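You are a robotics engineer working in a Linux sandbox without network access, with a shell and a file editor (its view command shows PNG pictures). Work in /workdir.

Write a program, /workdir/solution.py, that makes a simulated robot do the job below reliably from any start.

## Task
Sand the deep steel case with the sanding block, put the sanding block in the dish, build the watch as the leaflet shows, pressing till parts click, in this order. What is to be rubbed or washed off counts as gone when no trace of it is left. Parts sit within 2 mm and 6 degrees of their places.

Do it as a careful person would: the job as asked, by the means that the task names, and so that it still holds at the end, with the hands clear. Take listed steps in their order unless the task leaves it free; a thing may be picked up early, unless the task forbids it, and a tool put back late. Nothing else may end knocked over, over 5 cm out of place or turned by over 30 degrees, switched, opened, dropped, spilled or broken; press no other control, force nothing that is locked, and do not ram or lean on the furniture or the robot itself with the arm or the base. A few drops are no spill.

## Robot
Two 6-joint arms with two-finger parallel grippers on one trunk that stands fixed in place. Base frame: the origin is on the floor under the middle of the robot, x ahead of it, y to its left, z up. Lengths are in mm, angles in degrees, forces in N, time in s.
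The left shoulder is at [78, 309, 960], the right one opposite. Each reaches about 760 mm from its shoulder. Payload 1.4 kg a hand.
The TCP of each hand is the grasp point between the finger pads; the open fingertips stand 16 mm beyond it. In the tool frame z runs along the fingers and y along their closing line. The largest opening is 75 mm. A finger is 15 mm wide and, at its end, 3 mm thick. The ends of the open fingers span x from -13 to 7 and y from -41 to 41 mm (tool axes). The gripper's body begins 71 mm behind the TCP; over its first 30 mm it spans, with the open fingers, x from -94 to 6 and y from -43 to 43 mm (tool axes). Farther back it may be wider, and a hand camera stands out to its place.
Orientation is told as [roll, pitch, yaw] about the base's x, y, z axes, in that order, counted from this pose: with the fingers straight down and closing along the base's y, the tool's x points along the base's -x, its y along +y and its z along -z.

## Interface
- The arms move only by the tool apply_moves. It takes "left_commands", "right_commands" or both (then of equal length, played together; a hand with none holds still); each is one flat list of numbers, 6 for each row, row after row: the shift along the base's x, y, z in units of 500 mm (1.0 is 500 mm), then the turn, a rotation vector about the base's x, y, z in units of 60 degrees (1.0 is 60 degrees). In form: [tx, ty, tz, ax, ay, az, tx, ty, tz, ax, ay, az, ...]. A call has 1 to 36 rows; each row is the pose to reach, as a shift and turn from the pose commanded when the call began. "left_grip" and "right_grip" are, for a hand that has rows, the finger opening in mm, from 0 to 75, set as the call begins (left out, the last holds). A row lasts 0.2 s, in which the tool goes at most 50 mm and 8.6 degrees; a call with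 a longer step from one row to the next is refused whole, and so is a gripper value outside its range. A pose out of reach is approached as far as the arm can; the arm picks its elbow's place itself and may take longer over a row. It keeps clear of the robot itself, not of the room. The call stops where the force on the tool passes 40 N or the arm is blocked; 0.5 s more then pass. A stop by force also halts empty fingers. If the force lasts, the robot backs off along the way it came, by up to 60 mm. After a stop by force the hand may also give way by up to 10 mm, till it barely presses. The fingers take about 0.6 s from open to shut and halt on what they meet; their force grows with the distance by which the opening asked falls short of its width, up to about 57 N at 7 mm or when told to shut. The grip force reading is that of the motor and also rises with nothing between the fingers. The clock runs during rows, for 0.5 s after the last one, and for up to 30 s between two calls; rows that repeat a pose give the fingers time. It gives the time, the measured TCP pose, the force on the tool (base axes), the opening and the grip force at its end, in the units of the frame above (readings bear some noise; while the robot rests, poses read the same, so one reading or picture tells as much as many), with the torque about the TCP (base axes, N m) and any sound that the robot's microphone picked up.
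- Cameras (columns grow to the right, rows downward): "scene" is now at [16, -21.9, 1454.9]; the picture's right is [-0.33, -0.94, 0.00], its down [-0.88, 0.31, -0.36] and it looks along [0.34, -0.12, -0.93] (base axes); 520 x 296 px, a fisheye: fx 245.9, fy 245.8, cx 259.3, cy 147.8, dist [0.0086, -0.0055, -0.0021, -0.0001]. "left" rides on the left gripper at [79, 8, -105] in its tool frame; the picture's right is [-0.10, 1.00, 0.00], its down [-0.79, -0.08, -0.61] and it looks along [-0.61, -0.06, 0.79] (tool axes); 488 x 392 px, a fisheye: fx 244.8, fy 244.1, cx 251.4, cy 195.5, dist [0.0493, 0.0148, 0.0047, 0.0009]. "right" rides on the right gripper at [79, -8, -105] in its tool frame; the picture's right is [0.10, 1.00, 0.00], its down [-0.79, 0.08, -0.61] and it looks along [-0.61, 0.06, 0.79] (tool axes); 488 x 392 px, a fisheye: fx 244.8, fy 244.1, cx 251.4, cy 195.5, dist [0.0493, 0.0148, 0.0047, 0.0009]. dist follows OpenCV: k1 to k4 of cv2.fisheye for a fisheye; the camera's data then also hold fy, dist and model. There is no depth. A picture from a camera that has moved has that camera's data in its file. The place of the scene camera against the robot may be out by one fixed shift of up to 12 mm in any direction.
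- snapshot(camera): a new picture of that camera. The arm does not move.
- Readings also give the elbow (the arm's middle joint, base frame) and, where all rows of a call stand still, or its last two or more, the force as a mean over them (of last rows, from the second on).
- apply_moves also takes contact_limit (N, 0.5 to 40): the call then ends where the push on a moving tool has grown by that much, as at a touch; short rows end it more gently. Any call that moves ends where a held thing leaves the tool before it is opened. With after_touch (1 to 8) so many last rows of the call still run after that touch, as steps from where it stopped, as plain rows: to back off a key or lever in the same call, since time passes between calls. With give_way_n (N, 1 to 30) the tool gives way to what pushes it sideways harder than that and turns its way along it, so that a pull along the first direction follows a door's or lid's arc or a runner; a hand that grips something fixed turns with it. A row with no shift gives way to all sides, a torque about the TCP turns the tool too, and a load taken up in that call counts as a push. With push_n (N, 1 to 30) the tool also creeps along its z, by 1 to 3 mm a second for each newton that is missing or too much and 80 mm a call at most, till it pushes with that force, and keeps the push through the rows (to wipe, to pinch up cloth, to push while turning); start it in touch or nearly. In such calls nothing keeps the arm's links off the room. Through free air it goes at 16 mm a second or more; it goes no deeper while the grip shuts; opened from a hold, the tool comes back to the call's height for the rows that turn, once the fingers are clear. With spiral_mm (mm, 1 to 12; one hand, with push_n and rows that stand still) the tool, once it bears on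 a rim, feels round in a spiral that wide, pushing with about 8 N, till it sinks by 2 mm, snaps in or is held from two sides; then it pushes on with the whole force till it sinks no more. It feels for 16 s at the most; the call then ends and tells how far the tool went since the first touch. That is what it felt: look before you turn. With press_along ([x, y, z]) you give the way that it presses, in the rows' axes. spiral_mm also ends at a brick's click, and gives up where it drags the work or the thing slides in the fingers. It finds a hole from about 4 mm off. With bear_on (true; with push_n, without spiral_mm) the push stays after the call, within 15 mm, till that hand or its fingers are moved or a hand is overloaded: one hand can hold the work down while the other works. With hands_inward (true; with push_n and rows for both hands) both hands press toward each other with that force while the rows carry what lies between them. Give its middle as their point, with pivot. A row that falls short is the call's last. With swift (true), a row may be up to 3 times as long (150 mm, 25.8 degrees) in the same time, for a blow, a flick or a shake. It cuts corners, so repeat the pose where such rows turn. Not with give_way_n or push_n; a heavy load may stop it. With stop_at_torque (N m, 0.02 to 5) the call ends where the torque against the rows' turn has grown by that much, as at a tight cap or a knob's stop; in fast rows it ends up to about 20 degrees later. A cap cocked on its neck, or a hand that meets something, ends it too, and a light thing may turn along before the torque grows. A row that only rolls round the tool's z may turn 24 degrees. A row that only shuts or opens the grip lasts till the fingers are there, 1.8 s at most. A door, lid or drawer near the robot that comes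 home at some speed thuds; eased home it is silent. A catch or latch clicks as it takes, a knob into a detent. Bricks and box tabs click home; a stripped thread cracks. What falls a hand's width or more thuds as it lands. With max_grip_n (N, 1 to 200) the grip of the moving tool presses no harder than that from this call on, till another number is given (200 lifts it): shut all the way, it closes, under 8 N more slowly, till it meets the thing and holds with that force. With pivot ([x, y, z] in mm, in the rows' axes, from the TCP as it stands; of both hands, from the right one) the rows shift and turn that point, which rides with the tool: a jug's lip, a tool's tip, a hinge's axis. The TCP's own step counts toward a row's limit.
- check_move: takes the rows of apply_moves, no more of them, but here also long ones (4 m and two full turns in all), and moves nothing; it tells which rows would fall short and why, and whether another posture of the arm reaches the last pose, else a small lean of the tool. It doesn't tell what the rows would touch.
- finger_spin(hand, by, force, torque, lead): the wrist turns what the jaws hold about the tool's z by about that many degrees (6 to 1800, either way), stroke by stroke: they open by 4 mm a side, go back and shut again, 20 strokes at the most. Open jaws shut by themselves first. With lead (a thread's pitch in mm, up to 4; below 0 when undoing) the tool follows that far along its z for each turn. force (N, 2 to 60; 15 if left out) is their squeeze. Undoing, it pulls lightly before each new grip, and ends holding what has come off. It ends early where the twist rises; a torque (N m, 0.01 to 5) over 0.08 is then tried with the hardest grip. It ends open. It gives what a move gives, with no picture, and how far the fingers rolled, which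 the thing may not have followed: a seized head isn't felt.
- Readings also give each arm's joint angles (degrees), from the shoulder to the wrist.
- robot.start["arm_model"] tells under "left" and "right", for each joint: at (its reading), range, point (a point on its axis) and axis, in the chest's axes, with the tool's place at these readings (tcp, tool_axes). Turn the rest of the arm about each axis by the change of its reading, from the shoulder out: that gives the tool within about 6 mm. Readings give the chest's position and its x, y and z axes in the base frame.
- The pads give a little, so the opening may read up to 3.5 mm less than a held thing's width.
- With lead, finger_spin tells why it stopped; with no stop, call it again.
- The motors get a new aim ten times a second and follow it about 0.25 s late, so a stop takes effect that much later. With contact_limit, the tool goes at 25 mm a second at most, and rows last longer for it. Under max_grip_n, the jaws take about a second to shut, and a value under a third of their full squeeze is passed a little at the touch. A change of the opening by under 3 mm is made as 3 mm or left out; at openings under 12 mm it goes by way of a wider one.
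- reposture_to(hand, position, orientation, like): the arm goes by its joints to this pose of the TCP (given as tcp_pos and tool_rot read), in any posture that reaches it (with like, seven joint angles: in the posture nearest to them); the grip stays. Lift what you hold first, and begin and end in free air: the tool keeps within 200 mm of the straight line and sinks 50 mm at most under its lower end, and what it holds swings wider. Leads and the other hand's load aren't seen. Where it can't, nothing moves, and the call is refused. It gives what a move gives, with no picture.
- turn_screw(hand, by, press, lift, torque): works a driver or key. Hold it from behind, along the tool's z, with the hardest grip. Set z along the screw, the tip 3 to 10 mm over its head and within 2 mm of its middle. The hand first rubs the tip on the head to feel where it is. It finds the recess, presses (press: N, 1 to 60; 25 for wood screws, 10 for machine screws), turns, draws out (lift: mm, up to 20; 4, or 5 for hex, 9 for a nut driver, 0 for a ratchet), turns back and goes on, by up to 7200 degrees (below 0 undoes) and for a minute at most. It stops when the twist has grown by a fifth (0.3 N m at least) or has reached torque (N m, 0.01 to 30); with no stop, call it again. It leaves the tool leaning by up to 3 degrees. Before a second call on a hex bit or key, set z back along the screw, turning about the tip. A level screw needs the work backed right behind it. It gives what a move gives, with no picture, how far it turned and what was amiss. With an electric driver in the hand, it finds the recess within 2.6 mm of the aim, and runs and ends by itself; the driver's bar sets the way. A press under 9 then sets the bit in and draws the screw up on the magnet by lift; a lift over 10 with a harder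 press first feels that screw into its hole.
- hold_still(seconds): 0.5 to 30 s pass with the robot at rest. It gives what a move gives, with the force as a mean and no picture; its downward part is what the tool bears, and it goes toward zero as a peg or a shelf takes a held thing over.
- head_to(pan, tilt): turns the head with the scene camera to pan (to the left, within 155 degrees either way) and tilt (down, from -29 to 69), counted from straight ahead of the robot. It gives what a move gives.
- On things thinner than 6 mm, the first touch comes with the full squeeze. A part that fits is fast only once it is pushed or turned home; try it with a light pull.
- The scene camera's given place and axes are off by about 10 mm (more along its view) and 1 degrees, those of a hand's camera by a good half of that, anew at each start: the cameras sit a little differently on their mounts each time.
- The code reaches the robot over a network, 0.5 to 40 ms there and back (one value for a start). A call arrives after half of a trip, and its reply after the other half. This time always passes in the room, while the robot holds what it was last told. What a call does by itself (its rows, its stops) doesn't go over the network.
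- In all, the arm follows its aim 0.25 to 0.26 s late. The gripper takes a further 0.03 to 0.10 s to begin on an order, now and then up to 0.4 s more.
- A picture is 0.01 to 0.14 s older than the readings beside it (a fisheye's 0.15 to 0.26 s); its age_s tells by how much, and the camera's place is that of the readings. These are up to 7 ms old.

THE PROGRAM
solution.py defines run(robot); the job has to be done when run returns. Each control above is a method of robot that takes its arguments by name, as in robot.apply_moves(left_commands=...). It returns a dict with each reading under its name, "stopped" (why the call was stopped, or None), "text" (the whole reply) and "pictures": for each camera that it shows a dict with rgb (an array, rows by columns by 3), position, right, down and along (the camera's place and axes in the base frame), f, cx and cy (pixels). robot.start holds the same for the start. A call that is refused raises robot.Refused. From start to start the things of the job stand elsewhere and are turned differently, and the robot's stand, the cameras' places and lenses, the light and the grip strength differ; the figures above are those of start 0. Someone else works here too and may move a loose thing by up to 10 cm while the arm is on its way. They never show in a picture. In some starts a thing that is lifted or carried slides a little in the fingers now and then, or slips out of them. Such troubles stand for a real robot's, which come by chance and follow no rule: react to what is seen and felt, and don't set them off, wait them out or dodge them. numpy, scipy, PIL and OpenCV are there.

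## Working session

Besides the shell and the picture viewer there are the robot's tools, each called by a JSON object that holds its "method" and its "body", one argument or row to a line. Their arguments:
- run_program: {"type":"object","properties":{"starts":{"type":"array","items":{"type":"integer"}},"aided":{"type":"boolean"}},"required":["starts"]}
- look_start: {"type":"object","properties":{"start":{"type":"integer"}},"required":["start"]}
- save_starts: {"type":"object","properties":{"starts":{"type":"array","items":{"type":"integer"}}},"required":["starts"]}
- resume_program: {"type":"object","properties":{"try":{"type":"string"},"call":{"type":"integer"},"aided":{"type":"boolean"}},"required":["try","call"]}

Start 0 reads:
clock: 0.0
left_tcp_pos: [284.1, 429.0, 974.9]
left_tool_rot: [0.5, -0.2, 0.1]
left_wrist_force: [0.2, 0.5, 0.8]
left_moment: [0.04, 0.02, 0.03]
left_grip_width: 75.0
left_grasp_force: 0.1
left_joint angles: [-25.5, 5.1, 0.0, 100.3, 74.1, 90.3, -25.4]
left_elbow: [99.1, 319.0, 1223.1]
right_tcp_pos: [287.1, -168.4, 1006.2]
right_tool_rot: [0.1, 0.3, 0.1]
right_wrist_force: [0.3, -1.0, -0.6]
right_moment: [-0.03, -0.02, 0.0]
right_grip_width: 75.0
right_grasp_force: 0.0
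right_joint angles: [25.8, 6.8, 0.0, 91.5, 81.9, 89.8, 25.7]
right_elbow: [106.0, -278.1, 1222.1]
chest position: [0.0, -0.1, 960.0]
chest axes: [[1.0, 0.0, 0.0], [0.0, 1.0, 0.0], [0.0, 0.0, 1.0]]
head pan, tilt: [-19.4, 68.8]
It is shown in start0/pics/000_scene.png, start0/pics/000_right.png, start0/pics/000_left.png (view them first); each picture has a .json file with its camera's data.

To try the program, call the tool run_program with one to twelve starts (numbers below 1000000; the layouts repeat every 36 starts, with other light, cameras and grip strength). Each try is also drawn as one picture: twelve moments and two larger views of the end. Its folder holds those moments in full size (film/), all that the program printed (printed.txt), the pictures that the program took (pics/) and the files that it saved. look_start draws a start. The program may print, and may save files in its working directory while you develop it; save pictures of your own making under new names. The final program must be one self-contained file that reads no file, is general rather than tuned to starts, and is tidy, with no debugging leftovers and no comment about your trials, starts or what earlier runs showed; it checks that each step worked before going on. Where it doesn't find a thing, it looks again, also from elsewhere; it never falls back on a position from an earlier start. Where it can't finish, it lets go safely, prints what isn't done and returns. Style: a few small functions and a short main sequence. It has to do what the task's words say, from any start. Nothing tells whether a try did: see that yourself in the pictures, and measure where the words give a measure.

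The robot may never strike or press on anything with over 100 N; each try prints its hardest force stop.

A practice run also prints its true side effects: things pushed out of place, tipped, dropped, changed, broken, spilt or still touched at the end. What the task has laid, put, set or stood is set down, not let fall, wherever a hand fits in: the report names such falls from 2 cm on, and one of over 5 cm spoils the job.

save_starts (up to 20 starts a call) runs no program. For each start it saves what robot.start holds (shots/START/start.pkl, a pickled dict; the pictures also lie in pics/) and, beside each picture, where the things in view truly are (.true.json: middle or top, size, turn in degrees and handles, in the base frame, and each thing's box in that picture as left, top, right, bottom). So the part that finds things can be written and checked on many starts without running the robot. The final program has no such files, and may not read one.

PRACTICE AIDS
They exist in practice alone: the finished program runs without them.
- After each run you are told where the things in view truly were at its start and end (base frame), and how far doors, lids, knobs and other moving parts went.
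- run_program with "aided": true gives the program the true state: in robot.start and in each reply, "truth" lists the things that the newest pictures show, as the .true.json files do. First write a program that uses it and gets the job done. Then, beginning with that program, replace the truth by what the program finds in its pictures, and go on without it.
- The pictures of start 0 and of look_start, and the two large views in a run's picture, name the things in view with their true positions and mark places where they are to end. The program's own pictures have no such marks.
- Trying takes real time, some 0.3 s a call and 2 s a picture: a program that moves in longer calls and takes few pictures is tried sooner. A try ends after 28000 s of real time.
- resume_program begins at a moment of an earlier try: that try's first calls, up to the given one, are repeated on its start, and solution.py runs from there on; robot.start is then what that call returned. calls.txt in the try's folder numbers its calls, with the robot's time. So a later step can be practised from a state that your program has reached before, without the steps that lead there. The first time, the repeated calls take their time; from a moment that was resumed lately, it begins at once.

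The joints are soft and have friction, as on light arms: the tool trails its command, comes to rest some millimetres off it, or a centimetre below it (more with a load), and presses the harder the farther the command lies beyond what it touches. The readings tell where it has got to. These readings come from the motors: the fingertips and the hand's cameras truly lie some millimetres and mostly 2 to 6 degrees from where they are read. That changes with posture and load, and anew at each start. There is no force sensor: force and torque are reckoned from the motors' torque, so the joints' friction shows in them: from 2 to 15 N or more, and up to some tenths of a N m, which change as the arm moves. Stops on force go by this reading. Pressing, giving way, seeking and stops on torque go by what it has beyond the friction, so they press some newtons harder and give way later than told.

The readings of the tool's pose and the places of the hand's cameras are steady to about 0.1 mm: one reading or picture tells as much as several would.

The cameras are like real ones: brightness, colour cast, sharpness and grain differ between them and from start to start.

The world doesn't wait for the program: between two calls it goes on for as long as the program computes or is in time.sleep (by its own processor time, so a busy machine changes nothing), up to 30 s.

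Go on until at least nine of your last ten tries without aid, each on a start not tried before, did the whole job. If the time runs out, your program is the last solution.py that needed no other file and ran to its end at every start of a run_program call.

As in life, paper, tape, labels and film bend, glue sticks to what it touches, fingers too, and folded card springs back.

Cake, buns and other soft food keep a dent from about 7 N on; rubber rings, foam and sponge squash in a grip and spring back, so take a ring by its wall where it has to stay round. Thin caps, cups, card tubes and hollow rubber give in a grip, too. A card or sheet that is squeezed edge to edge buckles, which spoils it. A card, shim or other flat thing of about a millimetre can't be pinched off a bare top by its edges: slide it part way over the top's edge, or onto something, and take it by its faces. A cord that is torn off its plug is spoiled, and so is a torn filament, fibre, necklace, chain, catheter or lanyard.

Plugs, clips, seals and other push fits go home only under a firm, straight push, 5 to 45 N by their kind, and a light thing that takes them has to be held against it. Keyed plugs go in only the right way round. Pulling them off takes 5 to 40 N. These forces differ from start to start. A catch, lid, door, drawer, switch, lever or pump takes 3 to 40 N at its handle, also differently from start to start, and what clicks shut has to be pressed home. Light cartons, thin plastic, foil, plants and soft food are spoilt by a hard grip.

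```bash
cd /workdir; ls -laR . | head -50; cat start0/pics/*.json; nproc; free -g; python3 -V; python3 -c "import cv2, scipy, numpy; print(cv2.__version__, scipy.__version__, numpy.__version__)"; pip list 2>/dev/null
```

```text
.:
total 16
drwxr-xr-x  4 agent agent 4096 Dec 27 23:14 .
drwxr-xr-x 22 root  root  4096 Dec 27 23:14 ..
drwxr-xr-x  2 agent agent 4096 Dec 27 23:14 pics
drwxr-xr-x  3 agent agent 4096 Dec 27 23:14 start0

./pics:
total 8
drwxr-xr-x 2 agent agent 4096 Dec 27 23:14 .
drwxr-xr-x 4 agent agent 4096 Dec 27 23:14 ..

./start0:
total 12
drwxr-xr-x 3 agent agent 4096 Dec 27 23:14 .
drwxr-xr-x 4 agent agent 4096 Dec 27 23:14 ..
drwxr-xr-x 2 agent agent 4096 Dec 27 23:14 pics

./start0/pics:
total 688
drwxr-xr-x 2 agent agent   4096 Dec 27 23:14 .
drwxr-xr-x 3 agent agent   4096 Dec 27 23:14 ..
-rw-r--r-- 1 agent agent    272 Jan  1  1970 000_left.json
-rw-r--r-- 1 agent agent 236655 Jan  1  1970 000_left.png
-rw-r--r-- 1 agent agent    272 Jan  1  1970 000_right.json
-rw-r--r-- 1 agent agent 241930 Jan  1  1970 000_right.png
-rw-r--r-- 1 agent agent    273 Jan  1  1970 000_scene.json
-rw-r--r-- 1 agent agent 197749 Jan  1  1970 000_scene.png
{"position": [203.9, 435.7, 1079.6], "right": [0.0952, 0.9954, 0.0098], "down": [0.7856, -0.0812, 0.6133], "along": [0.6113, -0.0506, -0.7898], "f": 244.8, "cx": 251.4, "cy": 195.5, "fy": 244.1, "dist": [0.0493, 0.0148, 0.0047, 0.0009], "model": "fisheye", "age_s": 0.231}{"position": [208.6, -176.5, 1110.7], "right": [-0.0991, 0.9951, 0.0032], "down": [0.7911, 0.0767, 0.6069], "along": [0.6037, 0.0626, -0.7948], "f": 244.8, "cx": 251.4, "cy": 195.5, "fy": 244.1, "dist": [0.0493, 0.0148, 0.0047, 0.0009], "model": "fisheye", "age_s": 0.242}{"position": [16.0, -21.9, 1454.9], "right": [-0.3319, -0.9433, 0.0], "down": [-0.8792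, 0.3093, -0.3624], "along": [0.3418, -0.1203, -0.932], "f": 245.9, "cx": 259.3, "cy": 147.8, "fy": 245.8, "dist": [0.0086, -0.0055, -0.0021, -0.0001], "model": "fisheye", "age_s": 0.197}2
               total        used        free      shared  buff/cache   available
Mem:               3           0           3           0           0           3
Swap:              0           0           0
Python 3.13.15
4.12.0 1.16.1 2.3.5
```

View /workdir/start0/pics/000_scene.png

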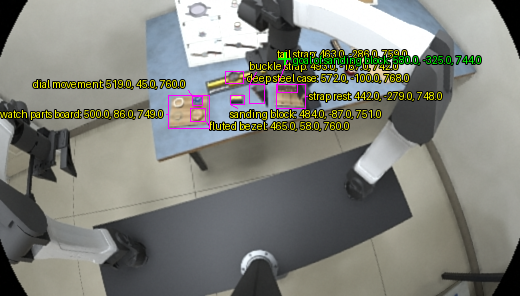

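View /workdir/start0/pics/000_right.png

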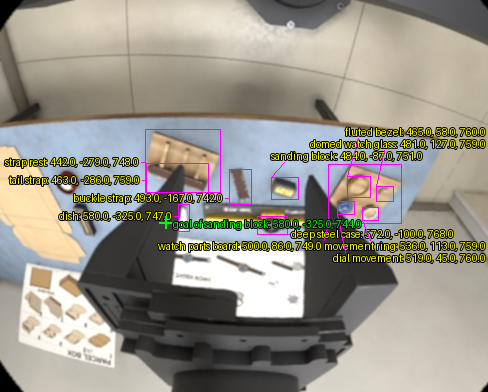

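View /workdir/start0/pics/000_left.png

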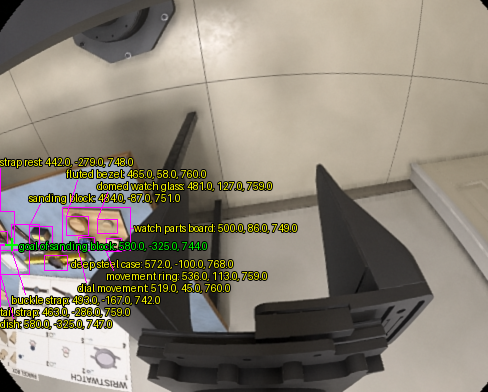

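{"method": "save_starts", "body": {
  "starts": [0,1,2,3,4,5,6,7,8,9,10,11,12,13,14,15,16,17]
}}

```text
shots/0: start.pkl, pics/000_scene.true.json, pics/000_right.true.json, pics/000_left.true.json
shots/1: start.pkl, pics/000_scene.true.json, pics/000_right.true.json, pics/000_left.true.json
shots/2: start.pkl, pics/000_scene.true.json, pics/000_right.true.json, pics/000_left.true.json
shots/3: start.pkl, pics/000_scene.true.json, pics/000_right.true.json, pics/000_left.true.json
shots/4: start.pkl, pics/000_scene.true.json, pics/000_right.true.json, pics/000_left.true.json
shots/5: start.pkl, pics/000_scene.true.json, pics/000_right.true.json, pics/000_left.true.json
shots/6: start.pkl, pics/000_scene.true.json, pics/000_right.true.json, pics/000_left.true.json
shots/7: start.pkl, pics/000_scene.true.json, pics/000_right.true.json, pics/000_left.true.json
shots/8: start.pkl, pics/000_scene.true.json, pics/000_right.true.json, pics/000_left.true.json
shots/9: start.pkl, pics/000_scene.true.json, pics/000_right.true.json, pics/000_left.true.json
shots/10: start.pkl, pics/000_scene.true.json, pics/000_right.true.json, pics/000_left.true.json
shots/11: start.pkl, pics/000_scene.true.json, pics/000_right.true.json, pics/000_left.true.json
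shots/12: start.pkl, pics/000_scene.true.json, pics/000_right.true.json, pics/000_left.true.json
shots/13: start.pkl, pics/000_scene.true.json, pics/000_right.true.json, pics/000_left.true.json
shots/14: start.pkl, pics/000_scene.true.json, pics/000_right.true.json, pics/000_left.true.json
shots/15: start.pkl, pics/000_scene.true.json, pics/000_right.true.json, pics/000_left.true.json
shots/16: start.pkl, pics/000_scene.true.json, pics/000_right.true.json, pics/000_left.true.json
shots/17: start.pkl, pics/000_scene.true.json, pics/000_right.true.json, pics/000_left.true.json
```

{"method": "save_starts", "body": {
  "starts": [18,19,20,21,22,23,24,25,26,27,28,29,30,31,32,33,34,35]
}}

```text
shots/18: start.pkl, pics/000_scene.true.json, pics/000_right.true.json, pics/000_left.true.json
shots/19: start.pkl, pics/000_scene.true.json, pics/000_right.true.json, pics/000_left.true.json
shots/20: start.pkl, pics/000_scene.true.json, pics/000_right.true.json, pics/000_left.true.json
shots/21: start.pkl, pics/000_scene.true.json, pics/000_right.true.json, pics/000_left.true.json
shots/22: start.pkl, pics/000_scene.true.json, pics/000_right.true.json, pics/000_left.true.json
shots/23: start.pkl, pics/000_scene.true.json, pics/000_right.true.json, pics/000_left.true.json
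shots/24: start.pkl, pics/000_scene.true.json, pics/000_right.true.json, pics/000_left.true.json
shots/25: start.pkl, pics/000_scene.true.json, pics/000_right.true.json, pics/000_left.true.json
shots/26: start.pkl, pics/000_scene.true.json, pics/000_right.true.json, pics/000_left.true.json
shots/27: start.pkl, pics/000_scene.true.json, pics/000_right.true.json, pics/000_left.true.json
shots/28: start.pkl, pics/000_scene.true.json, pics/000_right.true.json, pics/000_left.true.json
shots/29: start.pkl, pics/000_scene.true.json, pics/000_right.true.json, pics/000_left.true.json
shots/30: start.pkl, pics/000_scene.true.json, pics/000_right.true.json, pics/000_left.true.json
shots/31: start.pkl, pics/000_scene.true.json, pics/000_right.true.json, pics/000_left.true.json
shots/32: start.pkl, pics/000_scene.true.json, pics/000_right.true.json, pics/000_left.true.json
shots/33: start.pkl, pics/000_scene.true.json, pics/000_right.true.json, pics/000_left.true.json
shots/34: start.pkl, pics/000_scene.true.json, pics/000_right.true.json, pics/000_left.true.json
shots/35: start.pkl, pics/000_scene.true.json, pics/000_right.true.json, pics/000_left.true.json
```

```bash
cd /workdir; ls shots/0 shots/0/pics; python3 -c "
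import json,pickle,pprint
for c in ['scene','right','left']:
    print(c); d=json.load(open(f'shots/0/pics/000_{c}.true.json')); 
    print(json.dumps(d)[:5000])
s=pickle.load(open('shots/0/start.pkl','rb'))
for k,v in s.items():
    if k!='pictures': print(k, v)
for k,v in s['pictures'].items(): print(k,{a:(b if a!='rgb' else b.shape) for a,b in v.items()})
"
```

```text
shots/0:
pics
start.pkl

shots/0/pics:
000_left.json
000_left.png
000_left.true.json
000_right.json
000_right.png
000_right.true.json
000_scene.json
000_scene.png
000_scene.true.json
scene
{"time_s": 0.0, "things": [{"name": "sanding block", "centre": [484.0, -87.0, 751.0], "size": [44.0, 25.0, 22.0], "yaw": 72.0, "tilt": 0, "foot_top_z": [740.0, 762.0], "box": [230, 95, 244, 104]}, {"name": "deep steel case", "centre": [572.0, -100.0, 768.0], "size": [59.0, 49.0, 12.0], "yaw": -90.0, "tilt": 0, "foot_top_z": [762.0, 773.0], "box": [225, 71, 243, 83]}, {"name": "dish", "top": [580.0, -325.0, 744.0], "size": [84.0, 74.0], "yaw": -90.0}, {"name": "movement ring", "centre": [536.0, 113.0, 759.0], "size": [37.0, 37.0, 4.0], "yaw": -104.0, "tilt": 0, "foot_top_z": [757.0, 762.0]}, {"name": "dial movement", "centre": [519.0, 45.0, 760.0], "size": [37.0, 37.0, 7.0], "yaw": -174.0, "tilt": 0, "foot_top_z": [757.0, 764.0], "box": [192, 96, 202, 105]}, {"name": "domed watch glass", "centre": [481.0, 127.0, 759.0], "size": [40.0, 40.0, 5.0], "yaw": -104.0, "tilt": 0, "foot_top_z": [757.0, 762.0]}, {"name": "fluted bezel", "centre": [465.0, 58.0, 760.0], "size": [46.0, 46.0, 7.0], "yaw": -104.0, "tilt": 0, "foot_top_z": [757.0, 764.0], "box": [190, 108, 205, 121]}, {"name": "buckle strap", "centre": [493.0, -167.0, 742.0], "size": [85.0, 24.0, 4.0], "yaw": -165.0, "tilt": 0, "foot_top_z": [740.0, 744.0], "box": [249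, 84, 264, 103]}, {"name": "tail strap", "centre": [463.0, -286.0, 759.0], "size": [114.0, 21.0, 4.0], "yaw": -111.0, "tilt": 0, "foot_top_z": [757.0, 761.0], "box": [277, 84, 297, 92]}, {"name": "strap rest", "centre": [442.0, -279.0, 748.0], "size": [120.0, 90.0, 17.0], "yaw": -111.0, "tilt": 0, "foot_top_z": [740.0, 757.0], "box": [276, 84, 305, 108]}, {"name": "watch parts board", "centre": [500.0, 86.0, 749.0], "size": [135.0, 120.0, 19.0], "yaw": -104.0, "tilt": 0, "foot_top_z": [740.0, 759.0], "box": [168, 95, 209, 128]}, {"name": "dish", "centre": [580.0, -325.0, 747.0], "size": [90.0, 80.0, 14.0], "yaw": -90.0, "tilt": 0, "foot_top_z": [740.0, 754.0]}]}
right
{"time_s": 0.0, "things": [{"name": "sanding block", "centre": [484.0, -87.0, 751.0], "size": [44.0, 25.0, 22.0], "yaw": 72.0, "tilt": 0, "foot_top_z": [740.0, 762.0], "box": [271, 177, 298, 199]}, {"name": "deep steel case", "centre": [572.0, -100.0, 768.0], "size": [59.0, 49.0, 12.0], "yaw": -90.0, "tilt": 0, "foot_top_z": [762.0, 773.0], "box": [257, 216, 287, 234]}, {"name": "dish", "top": [580.0, -325.0, 744.0], "size": [84.0, 74.0], "yaw": -90.0}, {"name": "movement ring", "centre": [536.0, 113.0, 759.0], "size": [37.0, 37.0, 4.0], "yaw": -104.0, "tilt": 0, "foot_top_z": [757.0, 762.0], "box": [362, 207, 378, 220]}, {"name": "dial movement", "centre": [519.0, 45.0, 760.0], "size": [37.0, 37.0, 7.0], "yaw": -174.0, "tilt": 0, "foot_top_z": [757.0, 764.0], "box": [337, 201, 354, 214]}, {"name": "domed watch glass", "centre": [481.0, 127.0, 759.0], "size": [40.0, 40.0, 5.0], "yaw": -104.0, "tilt": 0, "foot_top_z": [757.0, 762.0], "box": [376, 186, 393, 201]}, {"name": "fluted bezel", "centre": [465.0, 58.0, 760.0], "size": [46.0, 46.0, 7.0], "yaw": -104.0, "tilt": 0, "foot_top_z": [757.0, 764.0], "box":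 [347, 176, 370, 197]}, {"name": "buckle strap", "centre": [493.0, -167.0, 742.0], "size": [85.0, 24.0, 4.0], "yaw": -165.0, "tilt": 0, "foot_top_z": [740.0, 744.0], "box": [229, 169, 251, 204]}, {"name": "tail strap", "centre": [463.0, -286.0, 759.0], "size": [114.0, 21.0, 4.0], "yaw": -111.0, "tilt": 0, "foot_top_z": [757.0, 761.0], "box": [146, 163, 208, 192]}, {"name": "strap rest", "centre": [442.0, -279.0, 748.0], "size": [120.0, 90.0, 17.0], "yaw": -111.0, "tilt": 0, "foot_top_z": [740.0, 757.0], "box": [145, 129, 220, 192]}, {"name": "watch parts board", "centre": [500.0, 86.0, 749.0], "size": [135.0, 120.0, 19.0], "yaw": -104.0, "tilt": 0, "foot_top_z": [740.0, 759.0], "box": [328, 164, 401, 223]}, {"name": "dish", "centre": [580.0, -325.0, 747.0], "size": [90.0, 80.0, 14.0], "yaw": -90.0, "tilt": 0, "foot_top_z": [740.0, 754.0], "box": [178, 204, 189, 231]}]}
left
{"time_s": 0.0, "things": [{"name": "sanding block", "centre": [484.0, -87.0, 751.0], "size": [44.0, 25.0, 22.0], "yaw": 72.0, "tilt": 0, "foot_top_z": [740.0, 762.0], "box": [29, 226, 52, 243]}, {"name": "deep steel case", "centre": [572.0, -100.0, 768.0], "size": [59.0, 49.0, 12.0], "yaw": -90.0, "tilt": 0, "foot_top_z": [762.0, 773.0], "box": [44, 255, 67, 270]}, {"name": "dish", "top": [580.0, -325.0, 744.0], "size": [84.0, 74.0], "yaw": -90.0}, {"name": "movement ring", "centre": [536.0, 113.0, 759.0], "size": [37.0, 37.0, 4.0], "yaw": -104.0, "tilt": 0, "foot_top_z": [757.0, 762.0], "box": [106, 238, 121, 251]}, {"name": "dial movement", "centre": [519.0, 45.0, 760.0], "size": [37.0, 37.0, 7.0], "yaw": -174.0, "tilt": 0, "foot_top_z": [757.0, 764.0], "box": [78, 237, 94, 250]}, {"name": "domed watch glass", "centre": [481.0, 127.0, 759.0], "size": [40.0, 40.0, 5.0], "yaw": -104.0, "tilt": 0, "foot_top_z":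 [757.0, 762.0], "box": [97, 219, 117, 233]}, {"name": "fluted bezel", "centre": [465.0, 58.0, 760.0], "size": [46.0, 46.0, 7.0], "yaw": -104.0, "tilt": 0, "foot_top_z": [757.0, 764.0], "box": [66, 216, 88, 235]}, {"name": "buckle strap", "centre": [493.0, -167.0, 742.0], "size": [85.0, 24.0, 4.0], "yaw": -165.0, "tilt": 0, "foot_top_z": [740.0, 744.0], "box": [11, 224, 39, 249]}, {"name": "tail strap", "centre": [463.0, -286.0, 759.0], "size": [114.0, 21.0, 4.0], "yaw": -111.0, "tilt": 0, "foot_top_z": [757.0, 761.0], "box": [-24, 231, 7, 245]}, {"name": "strap rest", "centre": [442.0, -279.0, 748.0], "size": [120.0, 90.0, 17.0], "yaw": -111.0, "tilt": 0, "foot_top_z": [740.0, 757.0], "box": [-33, 211, 14, 244]}, {"name": "watch parts board", "centre": [500.0, 86.0, 749.0], "size": [135.0, 120.0, 19.0], "yaw": -104.0, "tilt": 0, "foot_top_z": [740.0, 759.0], "box": [62, 207, 130, 250]}, {"name": "dish", "centre": [580.0, -325.0, 747.0], "size": [90.0, 80.0, 14.0], "yaw": -90.0, "tilt": 0, "foot_top_z": [740.0, 754.0], "box": [-3, 250, 29, 274]}]}
stopped None
text clock: 0.0
left_tcp_pos: [284.1, 429.0, 974.9]
left_tool_rot: [0.5, -0.2, 0.1]
left_wrist_force: [0.2, 0.5, 0.8]
left_moment: [0.04, 0.02, 0.03]
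left_grip_width: 75.0
left_grasp_force: 0.1
left_joint angles: [-25.5, 5.1, 0.0, 100.3, 74.1, 90.3, -25.4]
left_elbow: [99.1, 319.0, 1223.1]
right_tcp_pos: [287.1, -168.4, 1006.2]
right_tool_rot: [0.1, 0.3, 0.1]
right_wrist_force: [0.3, -1.0, -0.6]
right_moment: [-0.03, -0.02, 0.0]
right_grip_width: 75.0
right_grasp_force: 0.0
right_joint angles: [25.8, 6.8, 0.0, 91.5, 81.9, 89.8, 25.7]
right_elbow: [106.0, -278.1, 1222.1]
chest position: [0.0, -0.1, 960.0]
chest axes: [[1.0, 0.0, 0.0], [0.0, 1.0, 0.0], [0.0, 0.0, 1.0]]
head pan, tilt: [-19.4, 68.8]
clock 0.0
left_tcp_pos [284.1, 429.0, 974.9]
left_tool_rot [0.5, -0.2, 0.1]
left_wrist_force [0.2, 0.5, 0.8]
left_moment [0.04, 0.02, 0.03]
left_grip_width 75.0
left_grasp_force 0.1
left_joint angles [-25.5, 5.1, 0.0, 100.3, 74.1, 90.3, -25.4]
left_elbow [99.1, 319.0, 1223.1]
right_tcp_pos [287.1, -168.4, 1006.2]
right_tool_rot [0.1, 0.3, 0.1]
right_wrist_force [0.3, -1.0, -0.6]
right_moment [-0.03, -0.02, 0.0]
right_grip_width 75.0
right_grasp_force 0.0
right_joint angles [25.8, 6.8, 0.0, 91.5, 81.9, 89.8, 25.7]
right_elbow [106.0, -278.1, 1222.1]
chest position [0.0, -0.1, 960.0]
chest axes [[1.0, 0.0, 0.0], [0.0, 1.0, 0.0], [0.0, 0.0, 1.0]]
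head pan, tilt [-19.4, 68.8]
arm_model {'left': {'at': [-25.52, 5.13, 0.0, 100.33, 74.13, 90.32, -25.39], 'range': [[-148.0, 173.0], [-88.0, 118.0], [0.0, 0.0], [2.0, 175.0], [-88.0, 88.0], [2.0, 178.0], [-118.0, 118.0]], 'point': [[60.0, 300.0, -40.9], [78.1, 308.6, 0.0], [78.1, 308.6, 0.0], [99.4, 318.8, 262.9], [326.9, 427.4, 255.5], [363.0, 444.6, 181.8], [327.5, 427.9, 146.2]], 'axis': [[0.0, 0.0, -1.0], [-0.4308, 0.9025, 0.0], [0.0, 0.0, 0.0], [-0.4308, 0.9025, 0.0], [-0.4308, 0.9025, 0.0], [0.9024, 0.4308, 0.0073], [-0.0042, -0.0082, 1.0]], 'slides': [False, False, False, False, False, False, False], 'tcp': [284.1, 428.9, 15.0], 'tool_axes': [[-1.0, -0.0023, -0.0042], [-0.0023, 1.0, 0.0081], [0.0042, 0.0082, -1.0]]}, 'right': {'at': [25.78, 6.77, 0.0, 91.51, 81.94, 89.81, 25.69], 'range': [[-148.0, 173.0], [-88.0, 118.0], [0.0, 0.0], [2.0, 175.0], [-88.0, 88.0], [2.0, 178.0], [-118.0, 118.0]], 'point': [[60.0, -300.0, -40.9], [78.0, -291.3, 0.0], [78.0, -291.3, 0.0], [106.0, -277.7, 262.2], [332.1, -168.5, 286.2], [367.4, -151.5, 212.1], [331.7, -168.6, 176.9]], 'axis': [[0.0, 0.0, 1.0], [-0.4349, 0.9005, 0.0], [0.0, 0.0, 0.0], [-0.4349, 0.9005, 0.0], [-0.4349, 0.9005, 0.0], [-0.9005, -0.4349, 0.0039], [-0.0049, 0.0013, -1.0]], 'slides': [False, False, False, False, False, False, False], 'tcp': [287.1, -168.5, 46.2], 'tool_axes': [[-1.0, -0.0016, 0.0049], [-0.0016, 1.0, 0.0013], [-0.0049, 0.0013, -1.0]]}}
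scene {'position': array([  16. ,  -21.9, 1454.9]), 'right': array([-0.3319, -0.9433,  0.    ]), 'down': array([-0.8792,  0.3093, -0.3624]), 'along': array([ 0.3418, -0.1203, -0.932 ]), 'f': 245.9, 'cx': 259.3, 'cy': 147.8, 'fy': 245.8, 'dist': array([ 0.0086, -0.0055, -0.0021, -0.0001]), 'model': 'fisheye', 'age_s': 0.197, 'rgb': (296, 520, 3)}
right {'position': array([ 208.6, -176.5, 1110.7]), 'right': array([-0.0991,  0.9951,  0.0032]), 'down': array([0.7911, 0.0767, 0.6069]), 'along': array([ 0.6037,  0.0626, -0.7948]), 'f': 244.8, 'cx': 251.4, 'cy': 195.5, 'fy': 244.1, 'dist': array([0.0493, 0.0148, 0.0047, 0.0009]), 'model': 'fisheye', 'age_s': 0.242, 'rgb': (392, 488, 3)}
left {'position': array([ 203.9,  435.7, 1079.6]), 'right': array([0.0952, 0.9954, 0.0098]), 'down': array([ 0.7856, -0.0812,  0.6133]), 'along': array([ 0.6113, -0.0506, -0.7898]), 'f': 244.8, 'cx': 251.4, 'cy': 195.5, 'fy': 244.1, 'dist': array([0.0493, 0.0148, 0.0047, 0.0009]), 'model': 'fisheye', 'age_s': 0.231, 'rgb': (392, 488, 3)}
```

```bash
cd /workdir; mkdir -p tools v; cat > tools/sheet.py <<'E'
import sys, cv2, numpy as np
def sheet(files,out,cols,scale=1,crop=None,labels=None):
    ims=[]
    for i,f in enumerate(files):
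        im=cv2.imread(f) if isinstance(f,str) else f
        if crop: im=im[crop[1]:crop[3],crop[0]:crop[2]]
        if scale!=1: im=cv2.resize(im,None,fx=scale,fy=scale,interpolation=cv2.INTER_CUBIC if scale>1 else cv2.INTER_AREA)
        im=im.copy()
        lab=labels[i] if labels else (f[-28:] if isinstance(f,str) else '')
        cv2.putText(im,lab,(3,12),cv2.FONT_HERSHEY_SIMPLEX,0.42,(0,0,255),1)
        ims.append(im)
    h=max(i.shape[0] for i in ims); w=max(i.shape[1] for i in ims)
    rows=(len(ims)+cols-1)//cols
    S=np.zeros((rows*h,cols*w,3),np.uint8)
    for k,i in enumerate(ims):
        S[(k//cols)*h:(k//cols)*h+i.shape[0],(k%cols)*w:(k%cols)*w+i.shape[1]]=i
    cv2.imwrite(out,S)
if __name__=='__main__':
    out,cols,scale=sys.argv[1],int(sys.argv[2]),float(sys.argv[3])
    a=sys.argv[4:]; crop=None
    if a[0].startswith('crop='): crop=[int(x) for x in a[0][5:].split(',')]; a=a[1:]
    sheet(a,out,cols,scale,crop)
E
python3 tools/sheet.py v/a.png 3 1 $(for i in 0 1 2 3 4 5 6 7 8 9 10 11; do echo shots/$i/pics/000_scene.png; done)
python3 tools/sheet.py v/b.png 1 3 shots/0/pics/000_right.png
python3 - <<'E'
import json,pickle
for s in range(36):
    d={}
    for c in ['scene','right','left']:
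        for t in json.load(open(f'/workdir/shots/{s}/pics/000_{c}.true.json'))['things']:
            if 'centre' in t: d[t['name']]=t
    st=pickle.load(open(f'/workdir/shots/{s}/start.pkl','rb'))
    if s<6:
        print(s, st['left_tcp_pos'],st['right_tcp_pos'],st['head pan, tilt'],st['chest position'])
        for n,t in d.items(): print('   ',n,t['centre'],t['size'],t['yaw'],t['foot_top_z'])
    else: print(s,[(n,t['size']) for n,t in d.items() if 'case' in n or 'strap' in n or 'block' in n or 'bezel' in n], len(d))
E
```

```text
0 [284.1, 429.0, 974.9] [287.1, -168.4, 1006.2] [-19.4, 68.8] [0.0, -0.1, 960.0]
    sanding block [484.0, -87.0, 751.0] [44.0, 25.0, 22.0] 72.0 [740.0, 762.0]
    deep steel case [572.0, -100.0, 768.0] [59.0, 49.0, 12.0] -90.0 [762.0, 773.0]
    movement ring [536.0, 113.0, 759.0] [37.0, 37.0, 4.0] -104.0 [757.0, 762.0]
    dial movement [519.0, 45.0, 760.0] [37.0, 37.0, 7.0] -174.0 [757.0, 764.0]
    domed watch glass [481.0, 127.0, 759.0] [40.0, 40.0, 5.0] -104.0 [757.0, 762.0]
    fluted bezel [465.0, 58.0, 760.0] [46.0, 46.0, 7.0] -104.0 [757.0, 764.0]
    buckle strap [493.0, -167.0, 742.0] [85.0, 24.0, 4.0] -165.0 [740.0, 744.0]
    tail strap [463.0, -286.0, 759.0] [114.0, 21.0, 4.0] -111.0 [757.0, 761.0]
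    strap rest [442.0, -279.0, 748.0] [120.0, 90.0, 17.0] -111.0 [740.0, 757.0]
    watch parts board [500.0, 86.0, 749.0] [135.0, 120.0, 19.0] -104.0 [740.0, 759.0]
    dish [580.0, -325.0, 747.0] [90.0, 80.0, 14.0] -90.0 [740.0, 754.0]
1 [289.4, 419.6, 973.7] [343.0, -194.9, 975.1] [-13.1, 68.8] [-0.2, -0.0, 960.1]
    sanding block [537.0, 124.0, 751.0] [44.0, 25.0, 22.0] 71.0 [740.0, 762.0]
    deep steel case [422.0, -100.0, 768.0] [59.0, 49.0, 12.0] -90.0 [762.0, 773.0]
    movement ring [319.0, 76.0, 759.0] [37.0, 37.0, 4.0] -81.0 [757.0, 762.0]
    dial movement [330.0, 7.0, 760.0] [37.0, 37.0, 7.0] -151.0 [757.0, 764.0]
    domed watch glass [264.0, 67.0, 759.0] [40.0, 40.0, 5.0] -81.0 [757.0, 762.0]
    fluted bezel [274.0, -2.0, 760.0] [46.0, 46.0, 7.0] -81.0 [757.0, 764.0]
    buckle strap [259.0, -229.0, 759.0] [85.0, 24.0, 4.0] -101.0 [757.0, 761.0]
    tail strap [314.0, -246.0, 759.0] [114.0, 21.0, 4.0] -89.0 [757.0, 761.0]
    strap rest [292.0, -247.0, 748.0] [120.0, 90.0, 17.0] -89.0 [740.0, 757.0]
    dish [430.0, -325.0, 747.0] [90.0, 80.0, 14.0] -90.0 [740.0, 754.0]
    watch parts board [297.0, 37.0, 749.0] [135.0, 120.0, 19.0] -81.0 [740.0, 759.0]
    watch leaflet [659.0, -138.0, 873.0] [420.0, 193.0, 265.0] -86.0 [740.0, 1005.0]
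    red tin [340.0, -545.0, 752.0] [51.0, 51.0, 24.0] -80.0 [740.0, 764.0]
    strap carton [460.0, -550.0, 749.0] [100.0, 28.0, 19.0] -6.0 [740.0, 759.0]
2 [308.4, 127.3, 975.8] [318.3, -96.7, 974.9] [-13.8, 68.8] [0.2, -0.2, 960.2]
    sanding block [527.0, 132.0, 751.0] [44.0, 25.0, 22.0] -154.0 [740.0, 762.0]
    deep steel case [522.0, 0.0, 768.0] [59.0, 49.0, 12.0] -90.0 [762.0, 773.0]
    movement ring [427.0, 187.0, 759.0] [37.0, 37.0, 4.0] -83.0 [757.0, 762.0]
    dial movement [435.0, 118.0, 760.0] [37.0, 37.0, 7.0] -153.0 [757.0, 764.0]
    domed watch glass [371.0, 181.0, 759.0] [40.0, 40.0, 5.0] -83.0 [757.0, 762.0]
    fluted bezel [379.0, 111.0, 760.0] [46.0, 46.0, 7.0] -83.0 [757.0, 764.0]
    buckle strap [348.0, -33.0, 742.0] [85.0, 24.0, 4.0] 80.0 [740.0, 744.0]
    tail strap [428.0, -255.0, 759.0] [114.0, 21.0, 4.0] -87.0 [757.0, 761.0]
    watch parts board [403.0, 149.0, 749.0] [135.0, 120.0, 19.0] -83.0 [740.0, 759.0]
    strap rest [406.0, -257.0, 748.0] [120.0, 90.0, 17.0] -87.0 [740.0, 757.0]
    dish [530.0, -225.0, 747.0] [90.0, 80.0, 14.0] -90.0 [740.0, 754.0]
    watch leaflet [710.0, -68.0, 873.0] [420.0, 193.0, 265.0] -95.0 [740.0, 1005.0]
    red tin [440.0, -445.0, 752.0] [51.0, 51.0, 24.0] -80.0 [740.0, 764.0]
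3 [248.2, 478.9, 1018.6] [259.0, -84.2, 998.6] [-25.8, 63.2] [0.0, 0.1, 960.2]
    sanding block [475.0, 43.0, 751.0] [44.0, 25.0, 22.0] 116.0 [740.0, 762.0]
    deep steel case [572.0, 50.0, 768.0] [59.0, 49.0, 12.0] -90.0 [762.0, 773.0]
    movement ring [564.0, 275.0, 759.0] [37.0, 37.0, 4.0] -88.0 [757.0, 762.0]
    dial movement [567.0, 205.0, 760.0] [37.0, 37.0, 7.0] -158.0 [757.0, 764.0]
    fluted bezel [511.0, 203.0, 760.0] [46.0, 46.0, 7.0] -88.0 [757.0, 764.0]
    buckle strap [451.0, -238.0, 747.0] [85.0, 24.0, 4.0] -69.0 [740.0, 755.0]
    tail strap [457.0, -152.0, 759.0] [114.0, 21.0, 4.0] -77.0 [757.0, 761.0]
    strap rest [436.0, -158.0, 748.0] [120.0, 90.0, 17.0] -77.0 [740.0, 757.0]
    dish [567.0, -165.0, 747.0] [90.0, 80.0, 14.0] 16.0 [740.0, 754.0]
4 [290.5, 414.0, 973.2] [338.7, -203.2, 975.3] [-41.3, 68.5] [-0.2, 0.1, 959.9]
    sanding block [355.0, -197.0, 751.0] [44.0, 25.0, 22.0] -165.0 [740.0, 762.0]
    deep steel case [522.0, -100.0, 768.0] [59.0, 49.0, 12.0] -90.0 [762.0, 773.0]
    movement ring [444.0, 130.0, 759.0] [37.0, 37.0, 4.0] -93.0 [757.0, 762.0]
    dial movement [440.0, 61.0, 760.0] [37.0, 37.0, 7.0] -163.0 [757.0, 764.0]
    domed watch glass [388.0, 133.0, 759.0] [40.0, 40.0, 5.0] -93.0 [757.0, 762.0]
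    fluted bezel [384.0, 63.0, 760.0] [46.0, 46.0, 7.0] -93.0 [757.0, 764.0]
    buckle strap [355.0, -288.0, 753.0] [85.0, 24.0, 4.0] 7.0 [738.0, 768.0]
    tail strap [428.0, -305.0, 759.0] [114.0, 21.0, 4.0] -90.0 [757.0, 761.0]
    strap rest [406.0, -306.0, 748.0] [120.0, 90.0, 17.0] -90.0 [740.0, 757.0]
    dish [530.0, -325.0, 747.0] [90.0, 80.0, 14.0] -90.0 [740.0, 754.0]
    watch leaflet [701.0, -178.0, 873.0] [420.0, 193.0, 265.0] -89.0 [740.0, 1005.0]
    watch parts board [414.0, 97.0, 749.0] [135.0, 120.0, 19.0] -93.0 [740.0, 759.0]
    red tin [440.0, -545.0, 752.0] [51.0, 51.0, 24.0] -80.0 [740.0, 764.0]
5 [317.8, 100.7, 976.3] [343.4, -197.0, 975.2] [-22.1, 63.9] [-0.1, 0.0, 959.9]
    sanding block [347.0, -32.0, 751.0] [44.0, 25.0, 22.0] -97.0 [740.0, 762.0]
    deep steel case [422.0, -50.0, 768.0] [59.0, 49.0, 12.0] -90.0 [762.0, 773.0]
    movement ring [406.0, 166.0, 759.0] [37.0, 37.0, 4.0] -76.0 [757.0, 762.0]
    dial movement [423.0, 98.0, 760.0] [37.0, 37.0, 7.0] -146.0 [757.0, 764.0]
    domed watch glass [352.0, 153.0, 759.0] [40.0, 40.0, 5.0] -76.0 [757.0, 762.0]
    fluted bezel [369.0, 85.0, 760.0] [46.0, 46.0, 7.0] -76.0 [757.0, 764.0]
    buckle strap [247.0, -89.0, 742.0] [85.0, 24.0, 4.0] 179.0 [740.0, 744.0]
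    tail strap [312.0, -166.0, 759.0] [114.0, 21.0, 4.0] -94.0 [757.0, 761.0]
    strap rest [290.0, -166.0, 748.0] [120.0, 90.0, 17.0] -94.0 [740.0, 757.0]
    watch parts board [387.0, 125.0, 749.0] [135.0, 120.0, 19.0] -76.0 [740.0, 759.0]
    dish [420.0, -249.0, 747.0] [90.0, 80.0, 14.0] 4.0 [740.0, 754.0]
    watch leaflet [643.0, -121.0, 873.0] [420.0, 193.0, 265.0] -80.0 [740.0, 1005.0]
    red tin [340.0, -495.0, 752.0] [51.0, 51.0, 24.0] -80.0 [740.0, 764.0]
    strap carton [460.0, -500.0, 749.0] [100.0, 28.0, 19.0] -6.0 [740.0, 759.0]
6 [('sanding block', [44.0, 25.0, 22.0]), ('deep steel case', [59.0, 49.0, 12.0]), ('fluted bezel', [46.0, 46.0, 7.0]), ('buckle strap', [85.0, 24.0, 4.0]), ('tail strap', [114.0, 21.0, 4.0]), ('strap rest', [120.0, 90.0, 17.0]), ('strap carton', [100.0, 28.0, 19.0])] 14
7 [('sanding block', [44.0, 25.0, 22.0]), ('deep steel case', [59.0, 49.0, 12.0]), ('fluted bezel', [46.0, 46.0, 7.0]), ('buckle strap', [85.0, 24.0, 4.0]), ('tail strap', [114.0, 21.0, 4.0]), ('strap rest', [120.0, 90.0, 17.0])] 13
8 [('sanding block', [44.0, 25.0, 22.0]), ('deep steel case', [59.0, 49.0, 12.0]), ('fluted bezel', [46.0, 46.0, 7.0]), ('buckle strap', [85.0, 24.0, 4.0]), ('tail strap', [114.0, 21.0, 4.0]), ('strap rest', [120.0, 90.0, 17.0])] 13
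9 [('sanding block', [44.0, 25.0, 22.0]), ('deep steel case', [59.0, 49.0, 12.0]), ('fluted bezel', [46.0, 46.0, 7.0]), ('buckle strap', [85.0, 24.0, 4.0]), ('tail strap', [114.0, 21.0, 4.0]), ('strap rest', [120.0, 90.0, 17.0])] 13
10 [('sanding block', [44.0, 25.0, 22.0]), ('deep steel case', [59.0, 49.0, 12.0]), ('fluted bezel', [46.0, 46.0, 7.0]), ('buckle strap', [85.0, 24.0, 4.0]), ('tail strap', [114.0, 21.0, 4.0]), ('strap rest', [120.0, 90.0, 17.0])] 12
11 [('sanding block', [44.0, 25.0, 22.0]), ('deep steel case', [59.0, 49.0, 12.0]), ('fluted bezel', [46.0, 46.0, 7.0]), ('buckle strap', [85.0, 24.0, 4.0]), ('tail strap', [114.0, 21.0, 4.0]), ('strap rest', [120.0, 90.0, 17.0])] 11
12 [('sanding block', [44.0, 25.0, 22.0]), ('deep steel case', [59.0, 49.0, 12.0]), ('fluted bezel', [46.0, 46.0, 7.0]), ('buckle strap', [85.0, 24.0, 4.0]), ('tail strap', [114.0, 21.0, 4.0]), ('strap rest', [120.0, 90.0, 17.0])] 11
13 [('sanding block', [44.0, 25.0, 22.0]), ('deep steel case', [59.0, 49.0, 12.0]), ('fluted bezel', [46.0, 46.0, 7.0]), ('buckle strap', [85.0, 24.0, 4.0]), ('tail strap', [114.0, 21.0, 4.0]), ('strap rest', [120.0, 90.0, 17.0])] 13
14 [('sanding block', [44.0, 25.0, 22.0]), ('deep steel case', [59.0, 49.0, 12.0]), ('fluted bezel', [46.0, 46.0, 7.0]), ('buckle strap', [85.0, 24.0, 4.0]), ('tail strap', [114.0, 21.0, 4.0]), ('strap rest', [120.0, 90.0, 17.0])] 13
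15 [('sanding block', [44.0, 25.0, 22.0]), ('deep steel case', [59.0, 49.0, 12.0]), ('fluted bezel', [46.0, 46.0, 7.0]), ('buckle strap', [85.0, 24.0, 4.0]), ('tail strap', [114.0, 21.0, 4.0]), ('strap rest', [120.0, 90.0, 17.0]), ('strap carton', [100.0, 28.0, 19.0])] 15
16 [('sanding block', [44.0, 25.0, 22.0]), ('deep steel case', [59.0, 49.0, 12.0]), ('fluted bezel', [46.0, 46.0, 7.0]), ('buckle strap', [85.0, 24.0, 4.0]), ('tail strap', [114.0, 21.0, 4.0]), ('strap rest', [120.0, 90.0, 17.0]), ('strap carton', [100.0, 28.0, 19.0])] 14
17 [('sanding block', [44.0, 25.0, 22.0]), ('deep steel case', [59.0, 49.0, 12.0]), ('fluted bezel', [46.0, 46.0, 7.0]), ('buckle strap', [85.0, 24.0, 4.0]), ('tail strap', [114.0, 21.0, 4.0]), ('strap rest', [120.0, 90.0, 17.0])] 12
18 [('sanding block', [44.0, 25.0, 22.0]), ('deep steel case', [59.0, 49.0, 12.0]), ('fluted bezel', [46.0, 46.0, 7.0]), ('buckle strap', [85.0, 24.0, 4.0]), ('tail strap', [114.0, 21.0, 4.0]), ('strap rest', [120.0, 90.0, 17.0]), ('strap carton', [100.0, 28.0, 19.0])] 14
19 [('sanding block', [44.0, 25.0, 22.0]), ('deep steel case', [59.0, 49.0, 12.0]), ('fluted bezel', [46.0, 46.0, 7.0]), ('buckle strap', [85.0, 24.0, 4.0]), ('tail strap', [114.0, 21.0, 4.0]), ('strap rest', [120.0, 90.0, 17.0])] 11
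20 [('sanding block', [44.0, 25.0, 22.0]), ('deep steel case', [59.0, 49.0, 12.0]), ('fluted bezel', [46.0, 46.0, 7.0]), ('buckle strap', [85.0, 24.0, 4.0]), ('tail strap', [114.0, 21.0, 4.0]), ('strap rest', [120.0, 90.0, 17.0])] 13
21 [('sanding block', [44.0, 25.0, 22.0]), ('deep steel case', [59.0, 49.0, 12.0]), ('fluted bezel', [46.0, 46.0, 7.0]), ('buckle strap', [85.0, 24.0, 4.0]), ('tail strap', [114.0, 21.0, 4.0]), ('strap rest', [120.0, 90.0, 17.0]), ('strap carton', [100.0, 28.0, 19.0])] 14
22 [('sanding block', [44.0, 25.0, 22.0]), ('deep steel case', [59.0, 49.0, 12.0]), ('fluted bezel', [46.0, 46.0, 7.0]), ('buckle strap', [85.0, 24.0, 4.0]), ('tail strap', [114.0, 21.0, 4.0]), ('strap rest', [120.0, 90.0, 17.0])] 12
23 [('sanding block', [44.0, 25.0, 22.0]), ('deep steel case', [59.0, 49.0, 12.0]), ('fluted bezel', [46.0, 46.0, 7.0]), ('buckle strap', [85.0, 24.0, 4.0]), ('tail strap', [114.0, 21.0, 4.0]), ('strap rest', [120.0, 90.0, 17.0]), ('strap carton', [100.0, 28.0, 19.0])] 14
24 [('sanding block', [44.0, 25.0, 22.0]), ('deep steel case', [59.0, 49.0, 12.0]), ('fluted bezel', [46.0, 46.0, 7.0]), ('buckle strap', [85.0, 24.0, 4.0]), ('tail strap', [114.0, 21.0, 4.0]), ('strap rest', [120.0, 90.0, 17.0])] 13
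25 [('sanding block', [44.0, 25.0, 22.0]), ('deep steel case', [59.0, 49.0, 12.0]), ('fluted bezel', [46.0, 46.0, 7.0]), ('buckle strap', [85.0, 24.0, 4.0]), ('tail strap', [114.0, 21.0, 4.0]), ('strap rest', [120.0, 90.0, 17.0])] 12
26 [('sanding block', [44.0, 25.0, 22.0]), ('deep steel case', [59.0, 49.0, 12.0]), ('fluted bezel', [46.0, 46.0, 7.0]), ('buckle strap', [85.0, 24.0, 4.0]), ('tail strap', [114.0, 21.0, 4.0]), ('strap rest', [120.0, 90.0, 17.0])] 13
27 [('sanding block', [44.0, 25.0, 22.0]), ('deep steel case', [59.0, 49.0, 12.0]), ('fluted bezel', [46.0, 46.0, 7.0]), ('buckle strap', [85.0, 24.0, 4.0]), ('tail strap', [114.0, 21.0, 4.0]), ('strap rest', [120.0, 90.0, 17.0])] 11
28 [('sanding block', [44.0, 25.0, 22.0]), ('deep steel case', [59.0, 49.0, 12.0]), ('fluted bezel', [46.0, 46.0, 7.0]), ('buckle strap', [85.0, 24.0, 4.0]), ('tail strap', [114.0, 21.0, 4.0]), ('strap rest', [120.0, 90.0, 17.0]), ('strap carton', [100.0, 28.0, 19.0])] 14
29 [('sanding block', [44.0, 25.0, 22.0]), ('deep steel case', [59.0, 49.0, 12.0]), ('fluted bezel', [46.0, 46.0, 7.0]), ('buckle strap', [85.0, 24.0, 4.0]), ('tail strap', [114.0, 21.0, 4.0]), ('strap rest', [120.0, 90.0, 17.0])] 12
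30 [('sanding block', [44.0, 25.0, 22.0]), ('deep steel case', [59.0, 49.0, 12.0]), ('fluted bezel', [46.0, 46.0, 7.0]), ('buckle strap', [85.0, 24.0, 4.0]), ('tail strap', [114.0, 21.0, 4.0]), ('strap rest', [120.0, 90.0, 17.0])] 11
31 [('sanding block', [44.0, 25.0, 22.0]), ('deep steel case', [59.0, 49.0, 12.0]), ('fluted bezel', [46.0, 46.0, 7.0]), ('buckle strap', [85.0, 24.0, 4.0]), ('tail strap', [114.0, 21.0, 4.0]), ('strap rest', [120.0, 90.0, 17.0])] 13
32 [('sanding block', [44.0, 25.0, 22.0]), ('deep steel case', [59.0, 49.0, 12.0]), ('fluted bezel', [46.0, 46.0, 7.0]), ('buckle strap', [85.0, 24.0, 4.0]), ('tail strap', [114.0, 21.0, 4.0]), ('strap rest', [120.0, 90.0, 17.0]), ('strap carton', [100.0, 28.0, 19.0])] 14
33 [('sanding block', [44.0, 25.0, 22.0]), ('deep steel case', [59.0, 49.0, 12.0]), ('fluted bezel', [46.0, 46.0, 7.0]), ('buckle strap', [85.0, 24.0, 4.0]), ('tail strap', [114.0, 21.0, 4.0]), ('strap rest', [120.0, 90.0, 17.0]), ('strap carton', [100.0, 28.0, 19.0])] 15
34 [('sanding block', [44.0, 25.0, 22.0]), ('deep steel case', [59.0, 49.0, 12.0]), ('fluted bezel', [46.0, 46.0, 7.0]), ('buckle strap', [85.0, 24.0, 4.0]), ('tail strap', [114.0, 21.0, 4.0]), ('strap rest', [120.0, 90.0, 17.0])] 13
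35 [('sanding block', [44.0, 25.0, 22.0]), ('deep steel case', [59.0, 49.0, 12.0]), ('fluted bezel', [46.0, 46.0, 7.0]), ('buckle strap', [85.0, 24.0, 4.0]), ('tail strap', [114.0, 21.0, 4.0]), ('strap rest', [120.0, 90.0, 17.0])] 12
```

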